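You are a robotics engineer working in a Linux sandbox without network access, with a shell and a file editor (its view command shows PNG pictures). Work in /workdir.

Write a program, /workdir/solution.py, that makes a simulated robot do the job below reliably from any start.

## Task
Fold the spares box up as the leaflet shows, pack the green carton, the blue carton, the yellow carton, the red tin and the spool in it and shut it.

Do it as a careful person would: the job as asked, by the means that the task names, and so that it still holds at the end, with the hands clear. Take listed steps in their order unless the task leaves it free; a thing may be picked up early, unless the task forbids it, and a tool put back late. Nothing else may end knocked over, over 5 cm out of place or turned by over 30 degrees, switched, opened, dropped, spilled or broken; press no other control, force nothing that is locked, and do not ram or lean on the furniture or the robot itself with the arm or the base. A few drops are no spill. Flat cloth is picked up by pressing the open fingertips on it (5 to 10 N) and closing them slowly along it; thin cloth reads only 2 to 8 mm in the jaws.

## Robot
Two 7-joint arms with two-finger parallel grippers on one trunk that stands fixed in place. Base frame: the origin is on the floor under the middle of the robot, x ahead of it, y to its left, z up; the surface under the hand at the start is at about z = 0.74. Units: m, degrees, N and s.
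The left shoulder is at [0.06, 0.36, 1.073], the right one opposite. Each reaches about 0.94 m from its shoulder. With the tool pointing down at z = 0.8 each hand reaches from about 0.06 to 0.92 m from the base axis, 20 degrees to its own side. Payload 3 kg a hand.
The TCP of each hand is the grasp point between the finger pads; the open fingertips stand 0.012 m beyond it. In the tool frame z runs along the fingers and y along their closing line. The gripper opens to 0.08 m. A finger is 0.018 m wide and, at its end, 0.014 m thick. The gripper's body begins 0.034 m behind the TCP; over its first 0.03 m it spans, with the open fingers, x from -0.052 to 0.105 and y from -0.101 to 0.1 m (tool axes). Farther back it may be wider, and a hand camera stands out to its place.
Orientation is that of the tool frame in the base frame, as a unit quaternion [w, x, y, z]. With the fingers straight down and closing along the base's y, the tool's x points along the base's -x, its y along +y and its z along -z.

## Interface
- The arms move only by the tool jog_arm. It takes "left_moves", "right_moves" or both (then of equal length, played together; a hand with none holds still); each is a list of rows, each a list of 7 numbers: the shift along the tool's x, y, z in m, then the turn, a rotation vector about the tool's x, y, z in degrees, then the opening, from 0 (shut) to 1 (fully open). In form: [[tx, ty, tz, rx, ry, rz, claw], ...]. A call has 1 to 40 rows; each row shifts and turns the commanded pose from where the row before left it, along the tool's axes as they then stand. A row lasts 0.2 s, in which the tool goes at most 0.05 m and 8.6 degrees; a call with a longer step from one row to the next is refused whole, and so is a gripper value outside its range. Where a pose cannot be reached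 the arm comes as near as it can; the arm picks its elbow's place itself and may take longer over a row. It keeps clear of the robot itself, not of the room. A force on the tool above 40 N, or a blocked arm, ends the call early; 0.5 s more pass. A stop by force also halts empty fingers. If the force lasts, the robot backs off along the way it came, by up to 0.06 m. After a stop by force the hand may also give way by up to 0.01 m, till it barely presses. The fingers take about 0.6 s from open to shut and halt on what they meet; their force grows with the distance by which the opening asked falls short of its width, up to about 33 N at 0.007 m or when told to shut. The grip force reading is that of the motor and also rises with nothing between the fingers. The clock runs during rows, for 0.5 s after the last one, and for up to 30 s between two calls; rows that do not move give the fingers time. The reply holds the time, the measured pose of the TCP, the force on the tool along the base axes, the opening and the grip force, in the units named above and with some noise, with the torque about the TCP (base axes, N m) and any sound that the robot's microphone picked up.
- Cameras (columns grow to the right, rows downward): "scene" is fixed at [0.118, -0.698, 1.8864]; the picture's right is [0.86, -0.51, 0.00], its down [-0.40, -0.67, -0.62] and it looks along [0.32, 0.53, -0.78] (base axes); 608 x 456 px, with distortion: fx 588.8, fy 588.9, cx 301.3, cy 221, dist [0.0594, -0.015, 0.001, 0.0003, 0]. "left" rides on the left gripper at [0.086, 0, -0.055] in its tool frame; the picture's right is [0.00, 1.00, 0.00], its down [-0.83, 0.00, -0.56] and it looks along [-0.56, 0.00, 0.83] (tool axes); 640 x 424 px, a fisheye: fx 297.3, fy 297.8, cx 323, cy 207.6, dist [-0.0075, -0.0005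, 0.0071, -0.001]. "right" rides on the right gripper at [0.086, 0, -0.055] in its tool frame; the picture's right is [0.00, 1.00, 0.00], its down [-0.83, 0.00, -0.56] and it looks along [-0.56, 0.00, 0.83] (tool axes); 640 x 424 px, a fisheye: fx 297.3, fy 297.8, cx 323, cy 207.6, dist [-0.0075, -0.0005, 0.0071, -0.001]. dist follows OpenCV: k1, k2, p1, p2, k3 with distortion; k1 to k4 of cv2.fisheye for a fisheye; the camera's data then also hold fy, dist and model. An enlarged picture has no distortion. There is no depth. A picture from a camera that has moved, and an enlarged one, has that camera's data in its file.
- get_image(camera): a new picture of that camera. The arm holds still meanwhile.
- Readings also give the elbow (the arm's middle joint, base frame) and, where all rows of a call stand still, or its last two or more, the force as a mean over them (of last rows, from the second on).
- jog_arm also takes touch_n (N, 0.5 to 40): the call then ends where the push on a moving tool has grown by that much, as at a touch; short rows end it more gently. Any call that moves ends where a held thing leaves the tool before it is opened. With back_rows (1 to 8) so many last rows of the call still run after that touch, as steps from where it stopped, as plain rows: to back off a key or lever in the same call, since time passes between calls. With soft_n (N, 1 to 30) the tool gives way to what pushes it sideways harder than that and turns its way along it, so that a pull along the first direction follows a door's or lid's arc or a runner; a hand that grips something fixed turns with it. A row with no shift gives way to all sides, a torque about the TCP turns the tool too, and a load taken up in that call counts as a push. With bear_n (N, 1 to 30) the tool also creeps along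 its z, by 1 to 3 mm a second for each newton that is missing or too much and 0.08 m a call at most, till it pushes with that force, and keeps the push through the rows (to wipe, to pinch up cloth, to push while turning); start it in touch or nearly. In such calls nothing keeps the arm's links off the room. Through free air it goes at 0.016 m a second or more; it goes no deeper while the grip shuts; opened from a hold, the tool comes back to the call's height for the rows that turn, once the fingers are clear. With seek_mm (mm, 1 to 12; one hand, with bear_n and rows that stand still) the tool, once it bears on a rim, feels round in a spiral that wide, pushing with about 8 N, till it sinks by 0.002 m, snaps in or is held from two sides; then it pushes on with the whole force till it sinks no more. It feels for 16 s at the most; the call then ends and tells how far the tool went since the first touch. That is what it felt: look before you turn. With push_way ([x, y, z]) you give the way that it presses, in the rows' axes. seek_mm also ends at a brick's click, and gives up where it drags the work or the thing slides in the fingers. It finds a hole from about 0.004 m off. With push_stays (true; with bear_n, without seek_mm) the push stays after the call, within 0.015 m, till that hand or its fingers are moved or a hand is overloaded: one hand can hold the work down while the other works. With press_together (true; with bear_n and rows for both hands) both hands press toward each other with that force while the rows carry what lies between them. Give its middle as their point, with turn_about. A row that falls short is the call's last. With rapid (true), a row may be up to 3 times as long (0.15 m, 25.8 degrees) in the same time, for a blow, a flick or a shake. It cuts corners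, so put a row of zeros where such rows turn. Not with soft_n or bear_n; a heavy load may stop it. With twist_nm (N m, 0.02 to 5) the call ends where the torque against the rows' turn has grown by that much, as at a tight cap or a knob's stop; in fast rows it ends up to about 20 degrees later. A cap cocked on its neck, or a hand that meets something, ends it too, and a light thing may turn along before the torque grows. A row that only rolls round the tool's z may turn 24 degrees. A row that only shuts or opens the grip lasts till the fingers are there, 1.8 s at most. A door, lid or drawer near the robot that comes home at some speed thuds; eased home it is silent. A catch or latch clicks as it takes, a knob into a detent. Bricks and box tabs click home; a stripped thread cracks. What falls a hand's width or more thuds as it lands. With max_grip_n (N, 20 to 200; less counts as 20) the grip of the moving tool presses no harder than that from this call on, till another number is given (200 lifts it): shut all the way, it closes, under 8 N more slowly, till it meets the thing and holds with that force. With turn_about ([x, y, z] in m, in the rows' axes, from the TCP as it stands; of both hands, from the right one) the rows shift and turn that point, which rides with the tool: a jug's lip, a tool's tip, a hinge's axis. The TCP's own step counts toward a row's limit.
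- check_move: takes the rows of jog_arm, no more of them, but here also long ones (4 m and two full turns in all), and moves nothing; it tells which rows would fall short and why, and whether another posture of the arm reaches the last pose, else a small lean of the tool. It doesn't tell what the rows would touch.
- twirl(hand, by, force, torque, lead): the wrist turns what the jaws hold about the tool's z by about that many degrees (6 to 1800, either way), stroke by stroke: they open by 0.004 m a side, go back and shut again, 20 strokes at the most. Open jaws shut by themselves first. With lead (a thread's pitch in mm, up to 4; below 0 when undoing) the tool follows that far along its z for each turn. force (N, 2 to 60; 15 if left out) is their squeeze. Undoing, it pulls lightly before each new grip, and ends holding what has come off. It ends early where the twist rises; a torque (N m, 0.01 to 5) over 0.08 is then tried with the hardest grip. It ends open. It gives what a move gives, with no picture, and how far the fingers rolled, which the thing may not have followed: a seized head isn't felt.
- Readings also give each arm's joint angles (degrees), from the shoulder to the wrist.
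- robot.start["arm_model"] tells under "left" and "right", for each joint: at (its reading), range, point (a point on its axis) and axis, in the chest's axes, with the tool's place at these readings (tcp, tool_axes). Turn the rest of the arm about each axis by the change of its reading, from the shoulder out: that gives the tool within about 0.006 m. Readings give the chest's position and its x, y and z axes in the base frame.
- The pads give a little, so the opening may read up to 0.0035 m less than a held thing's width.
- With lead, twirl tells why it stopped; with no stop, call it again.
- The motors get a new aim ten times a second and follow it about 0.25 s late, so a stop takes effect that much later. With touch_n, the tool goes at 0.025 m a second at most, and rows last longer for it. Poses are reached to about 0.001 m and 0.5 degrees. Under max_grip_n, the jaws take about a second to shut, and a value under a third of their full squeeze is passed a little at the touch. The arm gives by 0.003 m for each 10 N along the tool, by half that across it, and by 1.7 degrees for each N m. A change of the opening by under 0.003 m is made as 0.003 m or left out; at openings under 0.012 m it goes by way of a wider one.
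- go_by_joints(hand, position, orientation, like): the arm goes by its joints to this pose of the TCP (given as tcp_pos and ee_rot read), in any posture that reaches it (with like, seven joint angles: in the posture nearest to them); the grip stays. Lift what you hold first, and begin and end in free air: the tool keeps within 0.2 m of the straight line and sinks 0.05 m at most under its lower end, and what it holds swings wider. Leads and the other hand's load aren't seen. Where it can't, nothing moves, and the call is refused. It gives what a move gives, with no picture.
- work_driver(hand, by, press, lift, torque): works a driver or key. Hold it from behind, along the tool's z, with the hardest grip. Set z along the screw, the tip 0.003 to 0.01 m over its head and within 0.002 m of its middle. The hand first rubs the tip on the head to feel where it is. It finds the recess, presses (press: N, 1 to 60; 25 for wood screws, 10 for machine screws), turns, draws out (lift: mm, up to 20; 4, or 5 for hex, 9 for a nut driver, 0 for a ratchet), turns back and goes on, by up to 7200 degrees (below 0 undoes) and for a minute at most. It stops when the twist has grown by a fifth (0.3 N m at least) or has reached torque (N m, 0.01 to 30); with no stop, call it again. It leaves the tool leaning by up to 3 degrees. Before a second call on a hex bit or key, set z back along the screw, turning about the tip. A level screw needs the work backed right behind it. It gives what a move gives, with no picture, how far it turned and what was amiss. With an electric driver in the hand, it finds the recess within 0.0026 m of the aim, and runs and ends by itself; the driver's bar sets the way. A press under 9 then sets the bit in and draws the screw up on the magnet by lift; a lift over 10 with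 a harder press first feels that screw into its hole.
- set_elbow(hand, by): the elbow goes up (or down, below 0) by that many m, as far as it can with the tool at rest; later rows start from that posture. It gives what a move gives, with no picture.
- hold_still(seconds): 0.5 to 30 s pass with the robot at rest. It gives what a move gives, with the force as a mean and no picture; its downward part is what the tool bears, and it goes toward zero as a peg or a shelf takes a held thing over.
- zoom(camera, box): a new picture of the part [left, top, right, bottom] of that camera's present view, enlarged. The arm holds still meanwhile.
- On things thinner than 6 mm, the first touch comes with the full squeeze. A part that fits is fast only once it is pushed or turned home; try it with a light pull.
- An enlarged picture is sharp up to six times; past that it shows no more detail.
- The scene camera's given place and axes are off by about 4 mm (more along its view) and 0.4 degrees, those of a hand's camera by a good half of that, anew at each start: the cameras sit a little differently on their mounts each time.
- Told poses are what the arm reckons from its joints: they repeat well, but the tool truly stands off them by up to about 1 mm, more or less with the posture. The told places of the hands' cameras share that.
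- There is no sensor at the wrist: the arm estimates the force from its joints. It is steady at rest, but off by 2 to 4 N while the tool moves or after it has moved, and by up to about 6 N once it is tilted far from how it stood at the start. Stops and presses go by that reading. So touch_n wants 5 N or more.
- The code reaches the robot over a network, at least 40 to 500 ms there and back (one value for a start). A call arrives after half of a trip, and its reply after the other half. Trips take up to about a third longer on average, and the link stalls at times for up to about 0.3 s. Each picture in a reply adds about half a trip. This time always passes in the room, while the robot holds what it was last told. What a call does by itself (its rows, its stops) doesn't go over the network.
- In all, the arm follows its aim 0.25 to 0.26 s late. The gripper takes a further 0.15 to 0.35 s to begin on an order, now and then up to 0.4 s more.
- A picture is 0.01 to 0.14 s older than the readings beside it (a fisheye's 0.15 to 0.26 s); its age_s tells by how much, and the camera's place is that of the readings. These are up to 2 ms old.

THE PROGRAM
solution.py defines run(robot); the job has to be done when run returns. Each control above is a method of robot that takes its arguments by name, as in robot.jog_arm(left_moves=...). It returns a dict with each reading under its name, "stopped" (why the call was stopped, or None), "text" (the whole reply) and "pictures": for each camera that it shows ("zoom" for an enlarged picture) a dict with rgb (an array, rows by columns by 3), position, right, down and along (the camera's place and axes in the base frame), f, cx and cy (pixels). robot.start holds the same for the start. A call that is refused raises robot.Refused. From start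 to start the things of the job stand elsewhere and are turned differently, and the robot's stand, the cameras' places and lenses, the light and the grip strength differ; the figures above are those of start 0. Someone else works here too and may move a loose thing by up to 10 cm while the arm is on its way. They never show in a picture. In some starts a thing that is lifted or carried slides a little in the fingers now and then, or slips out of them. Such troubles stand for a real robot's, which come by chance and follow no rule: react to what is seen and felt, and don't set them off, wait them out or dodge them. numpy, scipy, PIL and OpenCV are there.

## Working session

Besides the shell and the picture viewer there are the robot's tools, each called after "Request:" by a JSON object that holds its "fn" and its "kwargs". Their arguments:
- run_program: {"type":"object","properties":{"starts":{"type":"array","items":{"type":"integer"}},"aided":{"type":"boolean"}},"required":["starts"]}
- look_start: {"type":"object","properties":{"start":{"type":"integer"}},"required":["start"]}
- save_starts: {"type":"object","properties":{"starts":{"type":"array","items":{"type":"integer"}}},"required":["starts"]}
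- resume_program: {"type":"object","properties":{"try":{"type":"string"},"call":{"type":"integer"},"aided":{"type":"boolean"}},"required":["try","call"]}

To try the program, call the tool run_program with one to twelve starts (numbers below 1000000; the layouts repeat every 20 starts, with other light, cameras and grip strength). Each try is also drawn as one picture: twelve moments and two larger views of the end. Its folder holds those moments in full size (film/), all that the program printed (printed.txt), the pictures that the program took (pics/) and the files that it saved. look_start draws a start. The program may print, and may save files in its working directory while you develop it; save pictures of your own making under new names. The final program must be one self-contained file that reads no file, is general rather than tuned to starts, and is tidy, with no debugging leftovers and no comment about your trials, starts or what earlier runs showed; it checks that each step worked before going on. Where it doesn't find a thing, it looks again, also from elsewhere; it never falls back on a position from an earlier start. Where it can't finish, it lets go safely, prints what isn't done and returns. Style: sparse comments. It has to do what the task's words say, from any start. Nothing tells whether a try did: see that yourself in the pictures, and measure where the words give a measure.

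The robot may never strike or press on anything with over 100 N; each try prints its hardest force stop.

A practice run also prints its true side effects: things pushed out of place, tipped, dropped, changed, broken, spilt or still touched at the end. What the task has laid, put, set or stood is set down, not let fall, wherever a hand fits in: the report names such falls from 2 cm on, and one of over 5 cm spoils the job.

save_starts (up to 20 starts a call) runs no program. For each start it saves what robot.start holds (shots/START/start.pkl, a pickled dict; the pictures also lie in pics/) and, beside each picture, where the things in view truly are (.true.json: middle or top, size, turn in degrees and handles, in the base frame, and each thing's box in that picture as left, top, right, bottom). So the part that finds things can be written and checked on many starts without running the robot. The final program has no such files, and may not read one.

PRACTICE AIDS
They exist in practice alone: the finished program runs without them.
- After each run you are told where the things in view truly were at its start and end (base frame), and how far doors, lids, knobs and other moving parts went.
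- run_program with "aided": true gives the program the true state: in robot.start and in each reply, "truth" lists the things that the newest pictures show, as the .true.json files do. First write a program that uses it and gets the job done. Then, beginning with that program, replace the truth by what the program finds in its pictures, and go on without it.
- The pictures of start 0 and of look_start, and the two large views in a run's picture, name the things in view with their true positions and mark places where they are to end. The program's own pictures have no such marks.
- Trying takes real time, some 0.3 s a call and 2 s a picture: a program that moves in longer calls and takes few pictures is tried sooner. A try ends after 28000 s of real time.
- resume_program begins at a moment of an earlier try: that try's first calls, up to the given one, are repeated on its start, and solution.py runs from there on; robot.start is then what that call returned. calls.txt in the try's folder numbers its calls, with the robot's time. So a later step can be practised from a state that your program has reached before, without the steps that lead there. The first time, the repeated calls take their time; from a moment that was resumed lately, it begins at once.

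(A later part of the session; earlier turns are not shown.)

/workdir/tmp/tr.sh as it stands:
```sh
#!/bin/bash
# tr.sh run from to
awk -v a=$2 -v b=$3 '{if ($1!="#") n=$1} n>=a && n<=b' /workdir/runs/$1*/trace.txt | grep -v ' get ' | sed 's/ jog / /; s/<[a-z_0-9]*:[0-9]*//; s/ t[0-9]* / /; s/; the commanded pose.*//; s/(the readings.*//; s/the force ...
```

Request:
{"fn": "resume_program", "kwargs": {"try": "069_start46", "call": 90, "aided": true}}

```text
start 46: the program ran to its end; ended at 519 s after 183 calls; force stops 1, the hardest at 40 N; side effects: none; picture: runs/070_start46/film.png
truly, at the start (base frame, m): spares box middle [0.597, -0.031, 0.741], turned 148.0 degrees; green carton middle [0.631, 0.254, 0.757], turned -99.0 degrees; spares box inside top [0.596, -0.033, 0.743], turned 148.0 degrees; blue carton middle [0.553, 0.267, 0.757], turned -99.0 degrees; yellow carton middle [0.479, 0.279, 0.756], turned -99.0 degrees; red tin middle [0.619, -0.475, 0.755], turned 101.0 degrees; spool middle [0.717, -0.455, 0.756], turned 101.0 degrees; spares box right front ear middle [0.551, 0.107, 0.741], turned to -0.0 degrees (shut 90.0, open 0.0); grey spares tray middle [0.557, 0.266, 0.747], turned -99.0 degrees; spares box inner wall middle [0.672, 0.088, 0.741], turned to -0.0 degrees (shut 90.0, open 0.0); spares box wall top middle [0.659, 0.067, 0.741], turned to -0.0 degrees (shut 90.0, open 0.0); spares box front wall middle [0.645, 0.046, 0.741], turned to -0.0 degrees (shut 90.0, open 0.0); spares box left lid wing middle [0.59, -0.238, 0.741], turned to 0.0 degrees (shut 90.0, open 0.0); spares box right side middle [0.501, 0.029, 0.741], turned to 0.0 degrees (shut 90.0, open 0.0); spares box left back ear middle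 [0.646, -0.167, 0.741], turned to 0.0 degrees (shut 90.0, open 0.0); black spares tray middle [0.668, -0.465, 0.747], turned 101.0 degrees
truly, at the end (base frame, m): spares box middle [0.545, 0.053, 0.742], turned 149.0 degrees; green carton middle [0.631, 0.254, 0.757], turned -99.0 degrees; spares box inside top [0.545, 0.052, 0.743], turned 149.0 degrees; blue carton middle [0.553, 0.267, 0.757], turned -99.0 degrees; yellow carton middle [0.479, 0.279, 0.756], turned -99.0 degrees; red tin middle [0.619, -0.475, 0.755], turned 101.0 degrees; spool middle [0.717, -0.455, 0.756], turned 101.0 degrees; spares box inner wall middle [0.595, 0.135, 0.787], turned to 48.2 degrees (shut 90.0, open 0.0); spares box wall top middle [0.601, 0.145, 0.767], turned to 46.1 degrees (shut 90.0, open 0.0); spares box front wall middle [0.591, 0.128, 0.753], turned to 30.6 degrees (shut 90.0, open 0.0); spares box left front ear middle [0.639, 0.079, 0.766], turned to 80.2 degrees (shut 90.0, open 0.0); spares box right front ear middle [0.524, 0.148, 0.766], turned to 80.3 degrees (shut 90.0, open 0.0); spares box left back ear middle [0.57, -0.041, 0.766], turned to 84.0 degrees (shut 90.0, open 0.0); spares box right back ear middle [0.45, 0.03, 0.765], turned to 82.7 degrees (shut 90.0, open 0.0); spares box lid middle [0.454, -0.098, 0.742], turned to -0.3 degrees (shut 90.0, open 0.0); spares box back wall middle [0.498, -0.024, 0.742], turned to 0.2 degrees (shut 90.0, open 0.0)
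truly, parts that move: spares box right front ear turns from 90 (shut) to 0 (open) degrees: -0 at the start, -31.6 to 159 on the way, 80.3 at the end; spares box inner wall turns from 90 (shut) to 0 (open) degrees: -0 at the start, -0 to 107.9 on the way, 48.2 at the end; spares box wall top turns from 90 (shut) to 0 (open) degrees: -0 at the start, -0.3 to 98.4 on the way, 46.1 at the end; spares box front wall turns from 90 (shut) to 0 (open) degrees: -0 at the start, -0.1 to 90.9 on the way, 30.6 at the end; spares box left lid wing turns from 90 (shut) to 0 (open) degrees: 0 at the start, 0 to 0.3 on the way, 0.3 at the end; spares box right side turns from 90 (shut) to 0 (open) degrees: 0 at the start, 0 to 147.5 on the way, 84.4 at the end; spares box left back ear turns from 90 (shut) to 0 (open) degrees: 0 at the start, -27.9 to 158.8 on the way, 84 at the end; spares box lid flap turns from 90 (shut) to 0 (open) degrees: 0 at the start, 0 to 1.3 on the way, 1.3 at the end
244 again: roll the front wall {'fro': 50, 'top': 68, 'inn': 53}
GAVE UP could not roll the front wall
```

```bash
cd /workdir && tmp/tr.sh 070 205 280 190 | sed 's/ e\[[^]]*\]//g; s/Q\[.*//' | grep -vE "fly|hold|let_go|confirm:|press"; grep STOP runs/070*/trace.txt | grep -v "as was asked" | cut -c1-250
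```

```text
205 preload:915 l[-0.8,-170.3,13.2] F[0,-8,3] g80 | box[0,-0,-0]
206 turn_up:942 l[-1.5,-83.6,93.3] F[0,-4,2] g80 | fro=71 top=25 inn=14 nfe=86 ffe=86 box[0,-0,-0]
207 turn_up:943 l[-0.9,-148.7,62.6] F[-1,0,0] g80 | fro=33 top=12 inn=6 nfe=84 ffe=84 box[0,-0,-0]
208 turn_up:944 l[-1.9,-181.7,134.3] F[-2,-1,1] g80 | box[0,-0,-0]
209 release:184 r[-0.2,8.1,24.8] F[0,1,0] g80 | box[-0,1,-0]
   # look 2 fit 0.45 fro=35 top=7 inn=4 err [ 0.3 -0.   0.2] []
   # roll the front wall
   # confirm 0.29 [-0.4  0.4  0. ]
221 roll_front:1081 l[-1.0,-194.1,57.6] F[-1,-2,0] g44 | box[0,0,-0]
222 roll_front:1082 l[-1.5,-80.5,82.7] F[0,0,8] g44 | fro=91 top=30 inn=17 nfe=93 ffe=93 box[0,0,-0]
223 roll_front:1083 l[-1.8,-74.8,60.6] F[0,0,10] g44 | fro=84 top=70 inn=26 nfe=90 ffe=90 box[0,0,-0]
224 roll_front:1084 l[-0.7,-157.3,88.0] F[-1,0,0] g44 | fro=45 top=33 inn=10 ffe=84 box[0,0,-0]
225 roll_front:1085 l[-1.2,-66.6,43.0] F[1,1,12] g44 | fro=90 top=98 inn=29 nfe=92 ffe=92 box[0,0,-0]
226 release:184 r[-0.3,174.5,28.0] F[0,1,-1] g80 | inn=31 box[0,0,-0]
228 pinch_front:1095 l[-2.0,-64.5,36.9] F[-1,0,7] g36 | inn=37 box[1,-4,-0]
229 pinch_front:1095 l[-2.0,-66.0,36.0] F[-2,-1,6] g23 | inn=46 box[0,-7,-0]
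230 pinch_front:1095 l[-1.6,-64.5,27.9] F[1,0,6] g32 | box[0,-7,-0]
231 pinch_front:1095 l[-1.2,-65.3,22.6] F[0,0,6] g30 | inn=50 box[0,-9,-0]
232 pinch_front:1095 l[-1.7,-65.6,22.5] F[-1,-1,5] g20 | top=85 inn=78 ns=89 box[1,-4,-0]
233 pinch_front:1095 l[-1.2,-65.4,22.8] F[-1,-2,4] g10 | top=70 inn=108 fs=88 box[1,0,-0]
234 pinch_front:1095 l[-1.7,-65.3,22.4] F[4,-2,21] g9 | top=72 box[-0,1,-0]
235 pinch_front:1095 l[-0.8,-65.7,20.5] F[-2,0,2] g30 | fro=87 top=70 inn=80 box[1,-9,-0]
236 pinch_front:1096 l[-1.0,-66.0,99.9] F[-1,-1,0] g30 | top=68 box[0,-10,-0] tilt5
241 go_ untwist:158 
   # look 4 fit 0.50 fro=50 top=68 inn=53 ns=85 fs=85 err [-0.1  0.6  0. ] []
   # roll the front wall
   # confirm 0.39 [0.1 0.  0. ]
252 roll_front:1081 l[-0.7,-194.3,75.5] F[-1,-1,1] g44 | box[-0,0,-0]
253 roll_front:1082 l[-1.1,-82.4,80.8] F[-2,-3,1] g44 | box[-0,0,-0]
254 roll_front:1083 l[-1.0,-75.8,58.6] F[0,0,8] g44 | inn=66 nfe=87 ffe=88 box[-0,0,-0]
255 roll_front:1084 l[-0.8,-157.9,87.8] F[-2,-1,1] g44 | inn=59 box[0,-0,-0]
256 roll_front:1085 l[-0.9,-75.2,45.6] F[5,-11,16] g46 | fro=33 top=85 inn=35 nfe=80 ffe=80 box[-0,0,-0]
257 release:184 r[-0.3,174.1,28.0] F[0,1,-1] g80 | fro=20 top=64 inn=53 box[-0,18,-0]
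259 pinch_front:1095 l[-1.2,-65.6,34.4] F[0,-1,2] g35 | top=56 box[2,29,-0]
260 pinch_front:1095 l[-1.2,-65.6,34.7] F[0,-1,2] g22 | box[1,36,-0]
261 pinch_front:1095 l[-1.1,-65.7,25.7] F[-1,-1,2] g32 | fro=31 box[1,37,-0]
262 pinch_front:1095 l[-1.5,-66.1,22.4] F[-1,-1,3] g29 | fro=22 box[1,36,-0]
263 pinch_front:1095 l[-1.7,-66.7,23.5] F[-1,-1,6] g18 | top=67 inn=44 box[0,35,-0]
264 pinch_front:1095 l[-1.9,-66.9,26.5] F[1,-2,10] g14 | fro=25 inn=33 box[0,35,-0]
265 pinch_front:1095 l[-2.5,-67.8,23.8] F[5,-4,25] g14 | fro=23 top=73 inn=30 box[-1,35,-0] tilt2
266 pinch_front:1095 l[-1.3,-65.6,20.2] F[0,-1,2] g30 | fro=14 top=56 inn=49 box[0,39,-0] tilt1
267 pinch_front:1096 l[-1.0,-66.5,99.7] F[-2,-1,0] g30 | fro=31 top=53 box[-0,28,-0] tilt10
   # look 4 fit 0.49 fro=30 top=53 inn=45 ns=84 fs=84 err [ 0.6  0.4 -0.4] []
119 t222 jog release:184<let_go:987 r[-0.6,137.8,16.4] e[-0.4,0.1,-19.6] F[2,1,2] g80 | box[0,0,-0] STOP stopped in row 2 (right hand): the force on the tool passed its limit at 40 N (the readings are from after the stop); the commanded pose is now t
```

```bash
cd /workdir && ls && wc -l src/* && cat build.sh
```

```text
build.sh
kin.py
lib0.py
lib1.py
lib2.py
old
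pics
runs
shots
solution.py
src
start0
tmp
  209 src/a_base.py
  108 src/b_model.py
   49 src/c_view.py
  228 src/d_fit.py
   40 src/e_room.py
   69 src/f_things.py
   81 src/g_plan.py
   91 src/h_eyes.py
  313 src/j_folder.py
  126 src/k_packer.py
   89 src/m_job.py
   20 src/t_survey.py
   20 src/t_zone.py
  117 src/z_dev.py
 1560 total
#!/bin/bash
# ./build.sh dev 'RESUME' 'main body'   |   ./build.sh
cd /workdir
if [ "$1" = dev ]; then
  cat src/[a-m]_*.py src/z_dev.py > solution.py
  printf '\nRESUME = %s\nTRIES = %s\ndef main(job):\n    %s\n' "${2:-None}" "${TRIES:-2}" "${3:-job.work()}" >> solution.py
else cat src/[a-n]_*.py > solution.py; fi
python3 -c "import solution"
```

```bash
cd /workdir && cat src/a_base.py src/b_model.py
```

```text
"""Folds a mailer box from its flat blank, packs five things in it and shuts it.

Lengths are in mm with z measured from the table, angles are in degrees. A hand's
pose is (x, y, z, heading, lean, gap): the fingers point down, the camera stands out
toward the heading, and the wrist leans the same way.
"""
from contextlib import suppress

import cv2
import numpy as np
from scipy import ndimage, optimize
from scipy.spatial.transform import Rotation

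BASE = np.array([0., 0., -740.])
SHOULDER = {'left': np.array([60., 360., 333.]), 'right': np.array([60., -360., 333.])}
HANDS = tuple(SHOULDER)
OPEN = 80.


class Trouble(Exception):
    """A step did not go as meant; the hands withdraw and look again."""


def vec(*values):
    return np.array(values, float)


def sin(angle):
    return np.sin(np.radians(angle))


def cos(angle):
    return np.cos(np.radians(angle))


def unit(angle):
    return np.stack([cos(angle), sin(angle)], -1)


def bearing(v):
    return np.degrees(np.arctan2(v[..., 1], v[..., 0]))


def wrap(angle, period=360):
    return (angle + period / 2) % period - period / 2


def spin(axis, angle):
    return cv2.Rodrigues(np.radians(angle) * np.asarray(axis, float))[0]


def attitude(heading, lean):
    c, s, cl, sl = cos(heading), sin(heading), cos(lean), sin(lean)
    return np.array([[c * cl, s, -c * sl], [s * cl, -c, -s * sl], [-sl, 0, -cl]])


def hand_pose(point, heading, lean=0, gap=OPEN, corner=0):
    """The pose that puts the fingertips' end, taken `corner` toward the camera, at point."""
    return vec(*(point - attitude(heading, lean) @ vec(corner, 0, 12)), heading, lean, gap)


def wrist_turn(hand, pose):
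    """How far the wrist is turned from the middle of its range, which ends at 164 either way."""
    return wrap(pose[3] - bearing(pose[:2] - SHOULDER[hand][:2]) - (135 if hand == 'left' else 225))


class Arms:
    """Moves the hands by poses and keeps track of what they were last told."""

    def __init__(self, robot):
        self.robot = robot
        self.reply = robot.start
        self.aim, self.pose, self.pressing, self.clicks = {}, {}, (None, 0), 0
        for hand in HANDS:
            self.pose[hand] = vec(0, 0, 0, 0, 0, min(OPEN, self.gap(hand)))
            self.sync(hand)

    def position(self, hand):
        return np.array(self.reply[hand + '_tcp_pos']) * 1000 + BASE

    def rotation(self, hand):
        w, x, y, z = self.reply[hand + '_ee_rot']
        return Rotation.from_quat([x, y, z, w]).as_matrix()

    def gap(self, hand):
        return self.reply[hand + '_finger_gap'] * 1000

    def force(self, hand):
        return np.array(self.reply.get(hand + '_mean force', self.reply[hand + '_contact_force']))

    def sync(self, hand):
        p, R = self.aim[hand] = self.position(hand), self.rotation(hand)
        heading = bearing(R[:, 0])
        lean = np.degrees(np.arcsin(-R[:2, 2] @ unit(heading)))
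        self.pose[hand] = vec(*p, heading, lean, self.pose[hand][5])

    def row(self, hand, pose):
        p, R = self.aim[hand]
        q, Q = self.aim[hand] = pose[:3], attitude(*pose[3:5])
        self.pose[hand] = pose
        turn = np.degrees(Rotation.from_matrix(R.T @ Q).as_rotvec())
        return [*map(float, R.T @ (q - p) / 1000), *map(float, turn), float(pose[5] / OPEN)]

    def jog(self, rows, **options):
        """Plays the rows; tells whether an awaited touch ended them."""
        for i in range(0, len(next(iter(rows.values()))), 40):
            self.reply = self.robot.jog_arm(**{h + '_moves': r[i:i + 40] for h, r in rows.items()}, **options)
            self.clicks += sum(line.count('click') for line in self.reply['text'].splitlines() if line.startswith('heard'))
            stopped, short = self.reply['stopped'], 'out of reach' in self.reply['text']
            if stopped or short:
                for hand in HANDS:
                    self.sync(hand)
                if stopped and 'touch_n' in options:
                    return True
                raise Trouble(stopped or 'a pose was out of reach')
        return False

    def follow(self, paths, step=40, turn=7, wait=0, unwind=False, **options):
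        """Leads the hands in step through paths of equal length."""
        rows = {hand: [] for hand in paths}
        for goals in zip(*paths.values()):
            legs = {}
            for hand, goal in zip(paths, goals):
                start = vec(*self.pose[hand][:5], goal[5])
                leg = goal - start
                turned = (wrist_turn(hand, goal) - wrist_turn(hand, start)) * unwind
                leg[3] = turned + wrap(leg[3] - turned)
                legs[hand] = start, leg
            need = max(max(np.linalg.norm(d[:3]) / step, np.hypot(*d[3:5]) / turn) for _, d in legs.values())
            count = max(1, int(np.ceil(need - 1e-6)))
            for hand, (start, leg) in legs.items():
                rows[hand] += [self.row(hand, start + leg * (i + 1) / count) for i in range(count)]
        for hand in rows:
            rows[hand] += [[0.] * 6 + [float(self.pose[hand][5] / OPEN)]] * wait
        return self.jog(rows, **options)

    def go(self, hand, *poses, **options):
        return self.follow({hand: poses}, **options)

    def fly(self, goals, height=0, wait=0):
        """Up, across with the wrists turning the way they can, and down."""
        paths = {}
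        for hand, goal in goals.items():
            up, over = self.pose[hand].copy(), goal.copy()
            up[2] = over[2] = max(height, up[2], over[2])
            paths[hand] = [up, over, goal]
        self.follow(paths, wait=wait, unwind=True)

    def park(self, hand):
        self.fly({hand: vec(420, 1.2 * SHOULDER[hand][1], 270, self.pose[hand][3], 0, self.pose[hand][5])})

    def untwist(self, hand):
        """Gives an arm whose shoulder has wound up its plain posture back."""
        if abs(self.reply[hand + '_joint angles'][2]) > 65:
            self.park(hand)
            reply = self.reply
            with suppress(self.robot.Refused):
                self.reply = self.robot.go_by_joints(
                    hand=hand, position=reply[hand + '_tcp_pos'], orientation=reply[hand + '_ee_rot'],
                    like=[0, -35, 0, 155, 0, 55, reply[hand + '_joint angles'][6]])
            self.sync(hand)

    def shifted(self, hand, dz=0, gap=None):
        pose = self.pose[hand] + vec(0, 0, dz, 0, 0, 0)
        if gap is not None:
            pose[5] = gap
        return pose

    def grip(self, hand, gap, wait=2, **options):
        self.go(hand, self.shifted(hand, gap=gap), wait=wait, **options)

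    def press(self, hand, force):
        """Bears straight down; the push stays until the hand is moved."""
        self.pressing = hand, force
        way = self.aim[hand][1].T @ vec(0, 0, -1)
        self.jog({hand: [[0.] * 6 + [float(self.pose[hand][5] / OPEN)]] * 5},
                 bear_n=force, push_stays=True, push_way=list(map(float, way)))
        self.sync(hand)

    def release(self, hand, up=30):
        """Takes a push off slowly, and learns where the free hand is aimed."""
        for _ in range(3):
            try:
                self.go(hand, self.shifted(hand, up), step=4, wait=2)
                return self.sync(hand)
            except Trouble:
                up = min(up, 12)
        raise Trouble('a hand could not be lifted')


class Frame:
    """The box's axes: x toward the side nearer the robot, y toward the lid."""

    def __init__(self, place, mirror):
        self.place, self.mirror = np.array(place, float), mirror
        self.origin = vec(*place[:2], 0)
        self.axes = spin((0, 0, 1), place[2]) * vec(mirror, 1, 1)

    def world(self, points):
        return self.origin + np.asarray(points, float) @ self.axes.T

    def local(self, points):
        return (points - self.origin) @ self.axes

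    def heading(self, heading):
        return self.place[2] + (heading if self.mirror > 0 else 180 - heading)

    def pose(self, point, heading, lean=0, gap=OPEN, corner=0):
        return hand_pose(self.world(point), self.heading(heading), lean, gap, corner)


CARD = 3.
SIDE_X, WALL_Y, WING_X, LID_Y, FLAP_Y, EAR_Y = 91.5, 69., 86.5, 112., 240., 65.7


def blank_panels():
    """name: (parent, a point of the hinge, the way out from the hinge, outline when flat)"""
    def both(*half):
        return list(half) + [(-x, y) for x, y in half[::-1]]

    panels = {
        'floor': (None, None, None, both((SIDE_X, -WALL_Y), (SIDE_X, WALL_Y))),
        'front': ('floor', (0, -WALL_Y), (0, -1), both((92, -112), (92, -WALL_Y))),
        'top': ('front', (0, -112), (0, -1), both((88, -119), (88, -112))),
        'inner': ('top', (0, -119), (0, -1),
                  both((33, -159.3), (35, -162.2), (65, -162.2), (67, -159.3), (85.2, -159.3), (88, -119))),
        'back': ('floor', (0, WALL_Y), (0, 1), both((91, WALL_Y), (91, LID_Y))),
        'lid': ('back', (0, LID_Y), (0, 1), both((WING_X, LID_Y), (WING_X, FLAP_Y))),
        'flap': ('lid', (0, FLAP_Y), (0, 1), both((81.5, FLAP_Y), (70, 274)))}
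    for name, s in (('near', 1), ('far', -1)):
        for part, parent, hinge, way, outline in (
                ('side', 'floor', (SIDE_X, 0), (1, 0), [(SIDE_X, -EAR_Y), (133.3, -EAR_Y), (133.3, EAR_Y), (SIDE_X, EAR_Y)]),
                ('front ear', name + ' side', (0, -EAR_Y), (0, -1),
                 [(93.5, -121.3), (121.5, -121.3), (131.5, -102), (131.5, -EAR_Y), (93.5, -EAR_Y)]),
                ('back ear', name + ' side', (0, EAR_Y), (0, 1),
                 [(93.5, EAR_Y), (131.5, EAR_Y), (131.5, 96), (121.5, 116.5), (93.5, 116.5)]),
                ('wing', 'lid', (WING_X, 0), (1, 0),
                 [(WING_X, 119), (102, 126), (114, 140), (120.8, 157), (120.8, 219.5), (WING_X, 232.5)])):
            flip = vec(s, 1)
            panels[f'{name} {part}'] = (parent, hinge * flip, way * flip, (outline * flip)[::s])
    return {name: (p, h, w, np.array(o, float)) for name, (p, h, w, o) in panels.items()}


PANELS = blank_panels()
SLOTS = [((s * 32, -62.75), (s * 68, -62.75)) for s in (1, -1)]


def panel_frames(folds):
    """For each panel the turn and shift that take it from the flat blank into the box's axes."""
    frames = {}
    for name, (parent, hinge, way, _) in PANELS.items():
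        if parent is None:
            frames[name] = np.eye(3), np.zeros(3)
            continue
        R, t = frames[parent]
        turn, pivot = spin((way[1], -way[0], 0), folds.get(name, 0)), vec(*hinge, CARD / 2)
        frames[name] = R @ turn, t + R @ (pivot - turn @ pivot)
    return frames


def lifted(points, z):
    points = np.asarray(points, float)
    return np.concatenate([points, np.broadcast_to(z, points.shape[:-1])[..., None]], -1)


def panel_chart():
    """The flat blank at 1 mm a cell, each cell holding its panel's number."""
    chart = np.full((600, 300), NOTHING, np.int16)
    for i, (*_, outline) in enumerate(PANELS.values()):
        cv2.fillPoly(chart, [np.round((outline + (150, 300)) * 8).astype(np.int32)], i, shift=3)
    return chart


def panel_at(points):
    x, y = (np.clip(np.round(points[..., i] + half), 0, 2 * half - 1).astype(int) for i, half in enumerate((150, 300)))
    return CHART[y, x]


def box_marks():
    """Short stretches of the panels' borders and the slots: panel, what lies beyond, middle and way out."""
    lines = [(0, vec(*a), vec(*b)) for a, b in SLOTS]
    for i, (*_, outline) in enumerate(PANELS.values()):
        lines += [(i, a, b) for a, b in zip(outline, np.roll(outline, -1, 0))]
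    marks = []
    for panel, a, b in lines:
        length = np.linalg.norm(b - a)
        count = int(round(length / 7))
        marks += [(panel, a + (i + 0.5) / count * (b - a), vec(b[1] - a[1], a[0] - b[0]) / length) for i in range(count)]
    panel, middle, out = map(np.array, zip(*marks))
    beyond = panel_at(middle + 1.2 * out)
    beyond[(PARENTS[beyond] != panel) & (PARENTS[panel] != beyond) & (beyond != panel)] = NOTHING
    return panel, beyond, lifted(middle, CARD / 2), lifted(out, 0)


def family(*names):
    """These panels and all that hang on them."""
    names = list(names)
    for name, (parent, *_) in PANELS.items():
        if parent in names and name not in names:
            names.append(name)
    return names


NAMES, NOTHING = list(PANELS), -1
PARENTS = np.array([NAMES.index(parent) if parent else NOTHING for parent, *_ in PANELS.values()])
CHART = panel_chart()
MARKS = box_marks()


def hidden(points, eye, frames):
    """Which of the points a panel hides from the eye (all in the box's axes)."""
    blocked = np.zeros(len(points), bool)
    for i, (R, t) in enumerate(frames.values()):
        p, e = (points - t) @ R, (eye - t) @ R
        share = (CARD / 2 - p[:, 2]) / (e[2] - p[:, 2] + 1e-9)
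        blocked |= (share > 0.008) & (share < 1) & (panel_at(p + share[:, None] * (e - p)) == i)
    return blocked
```

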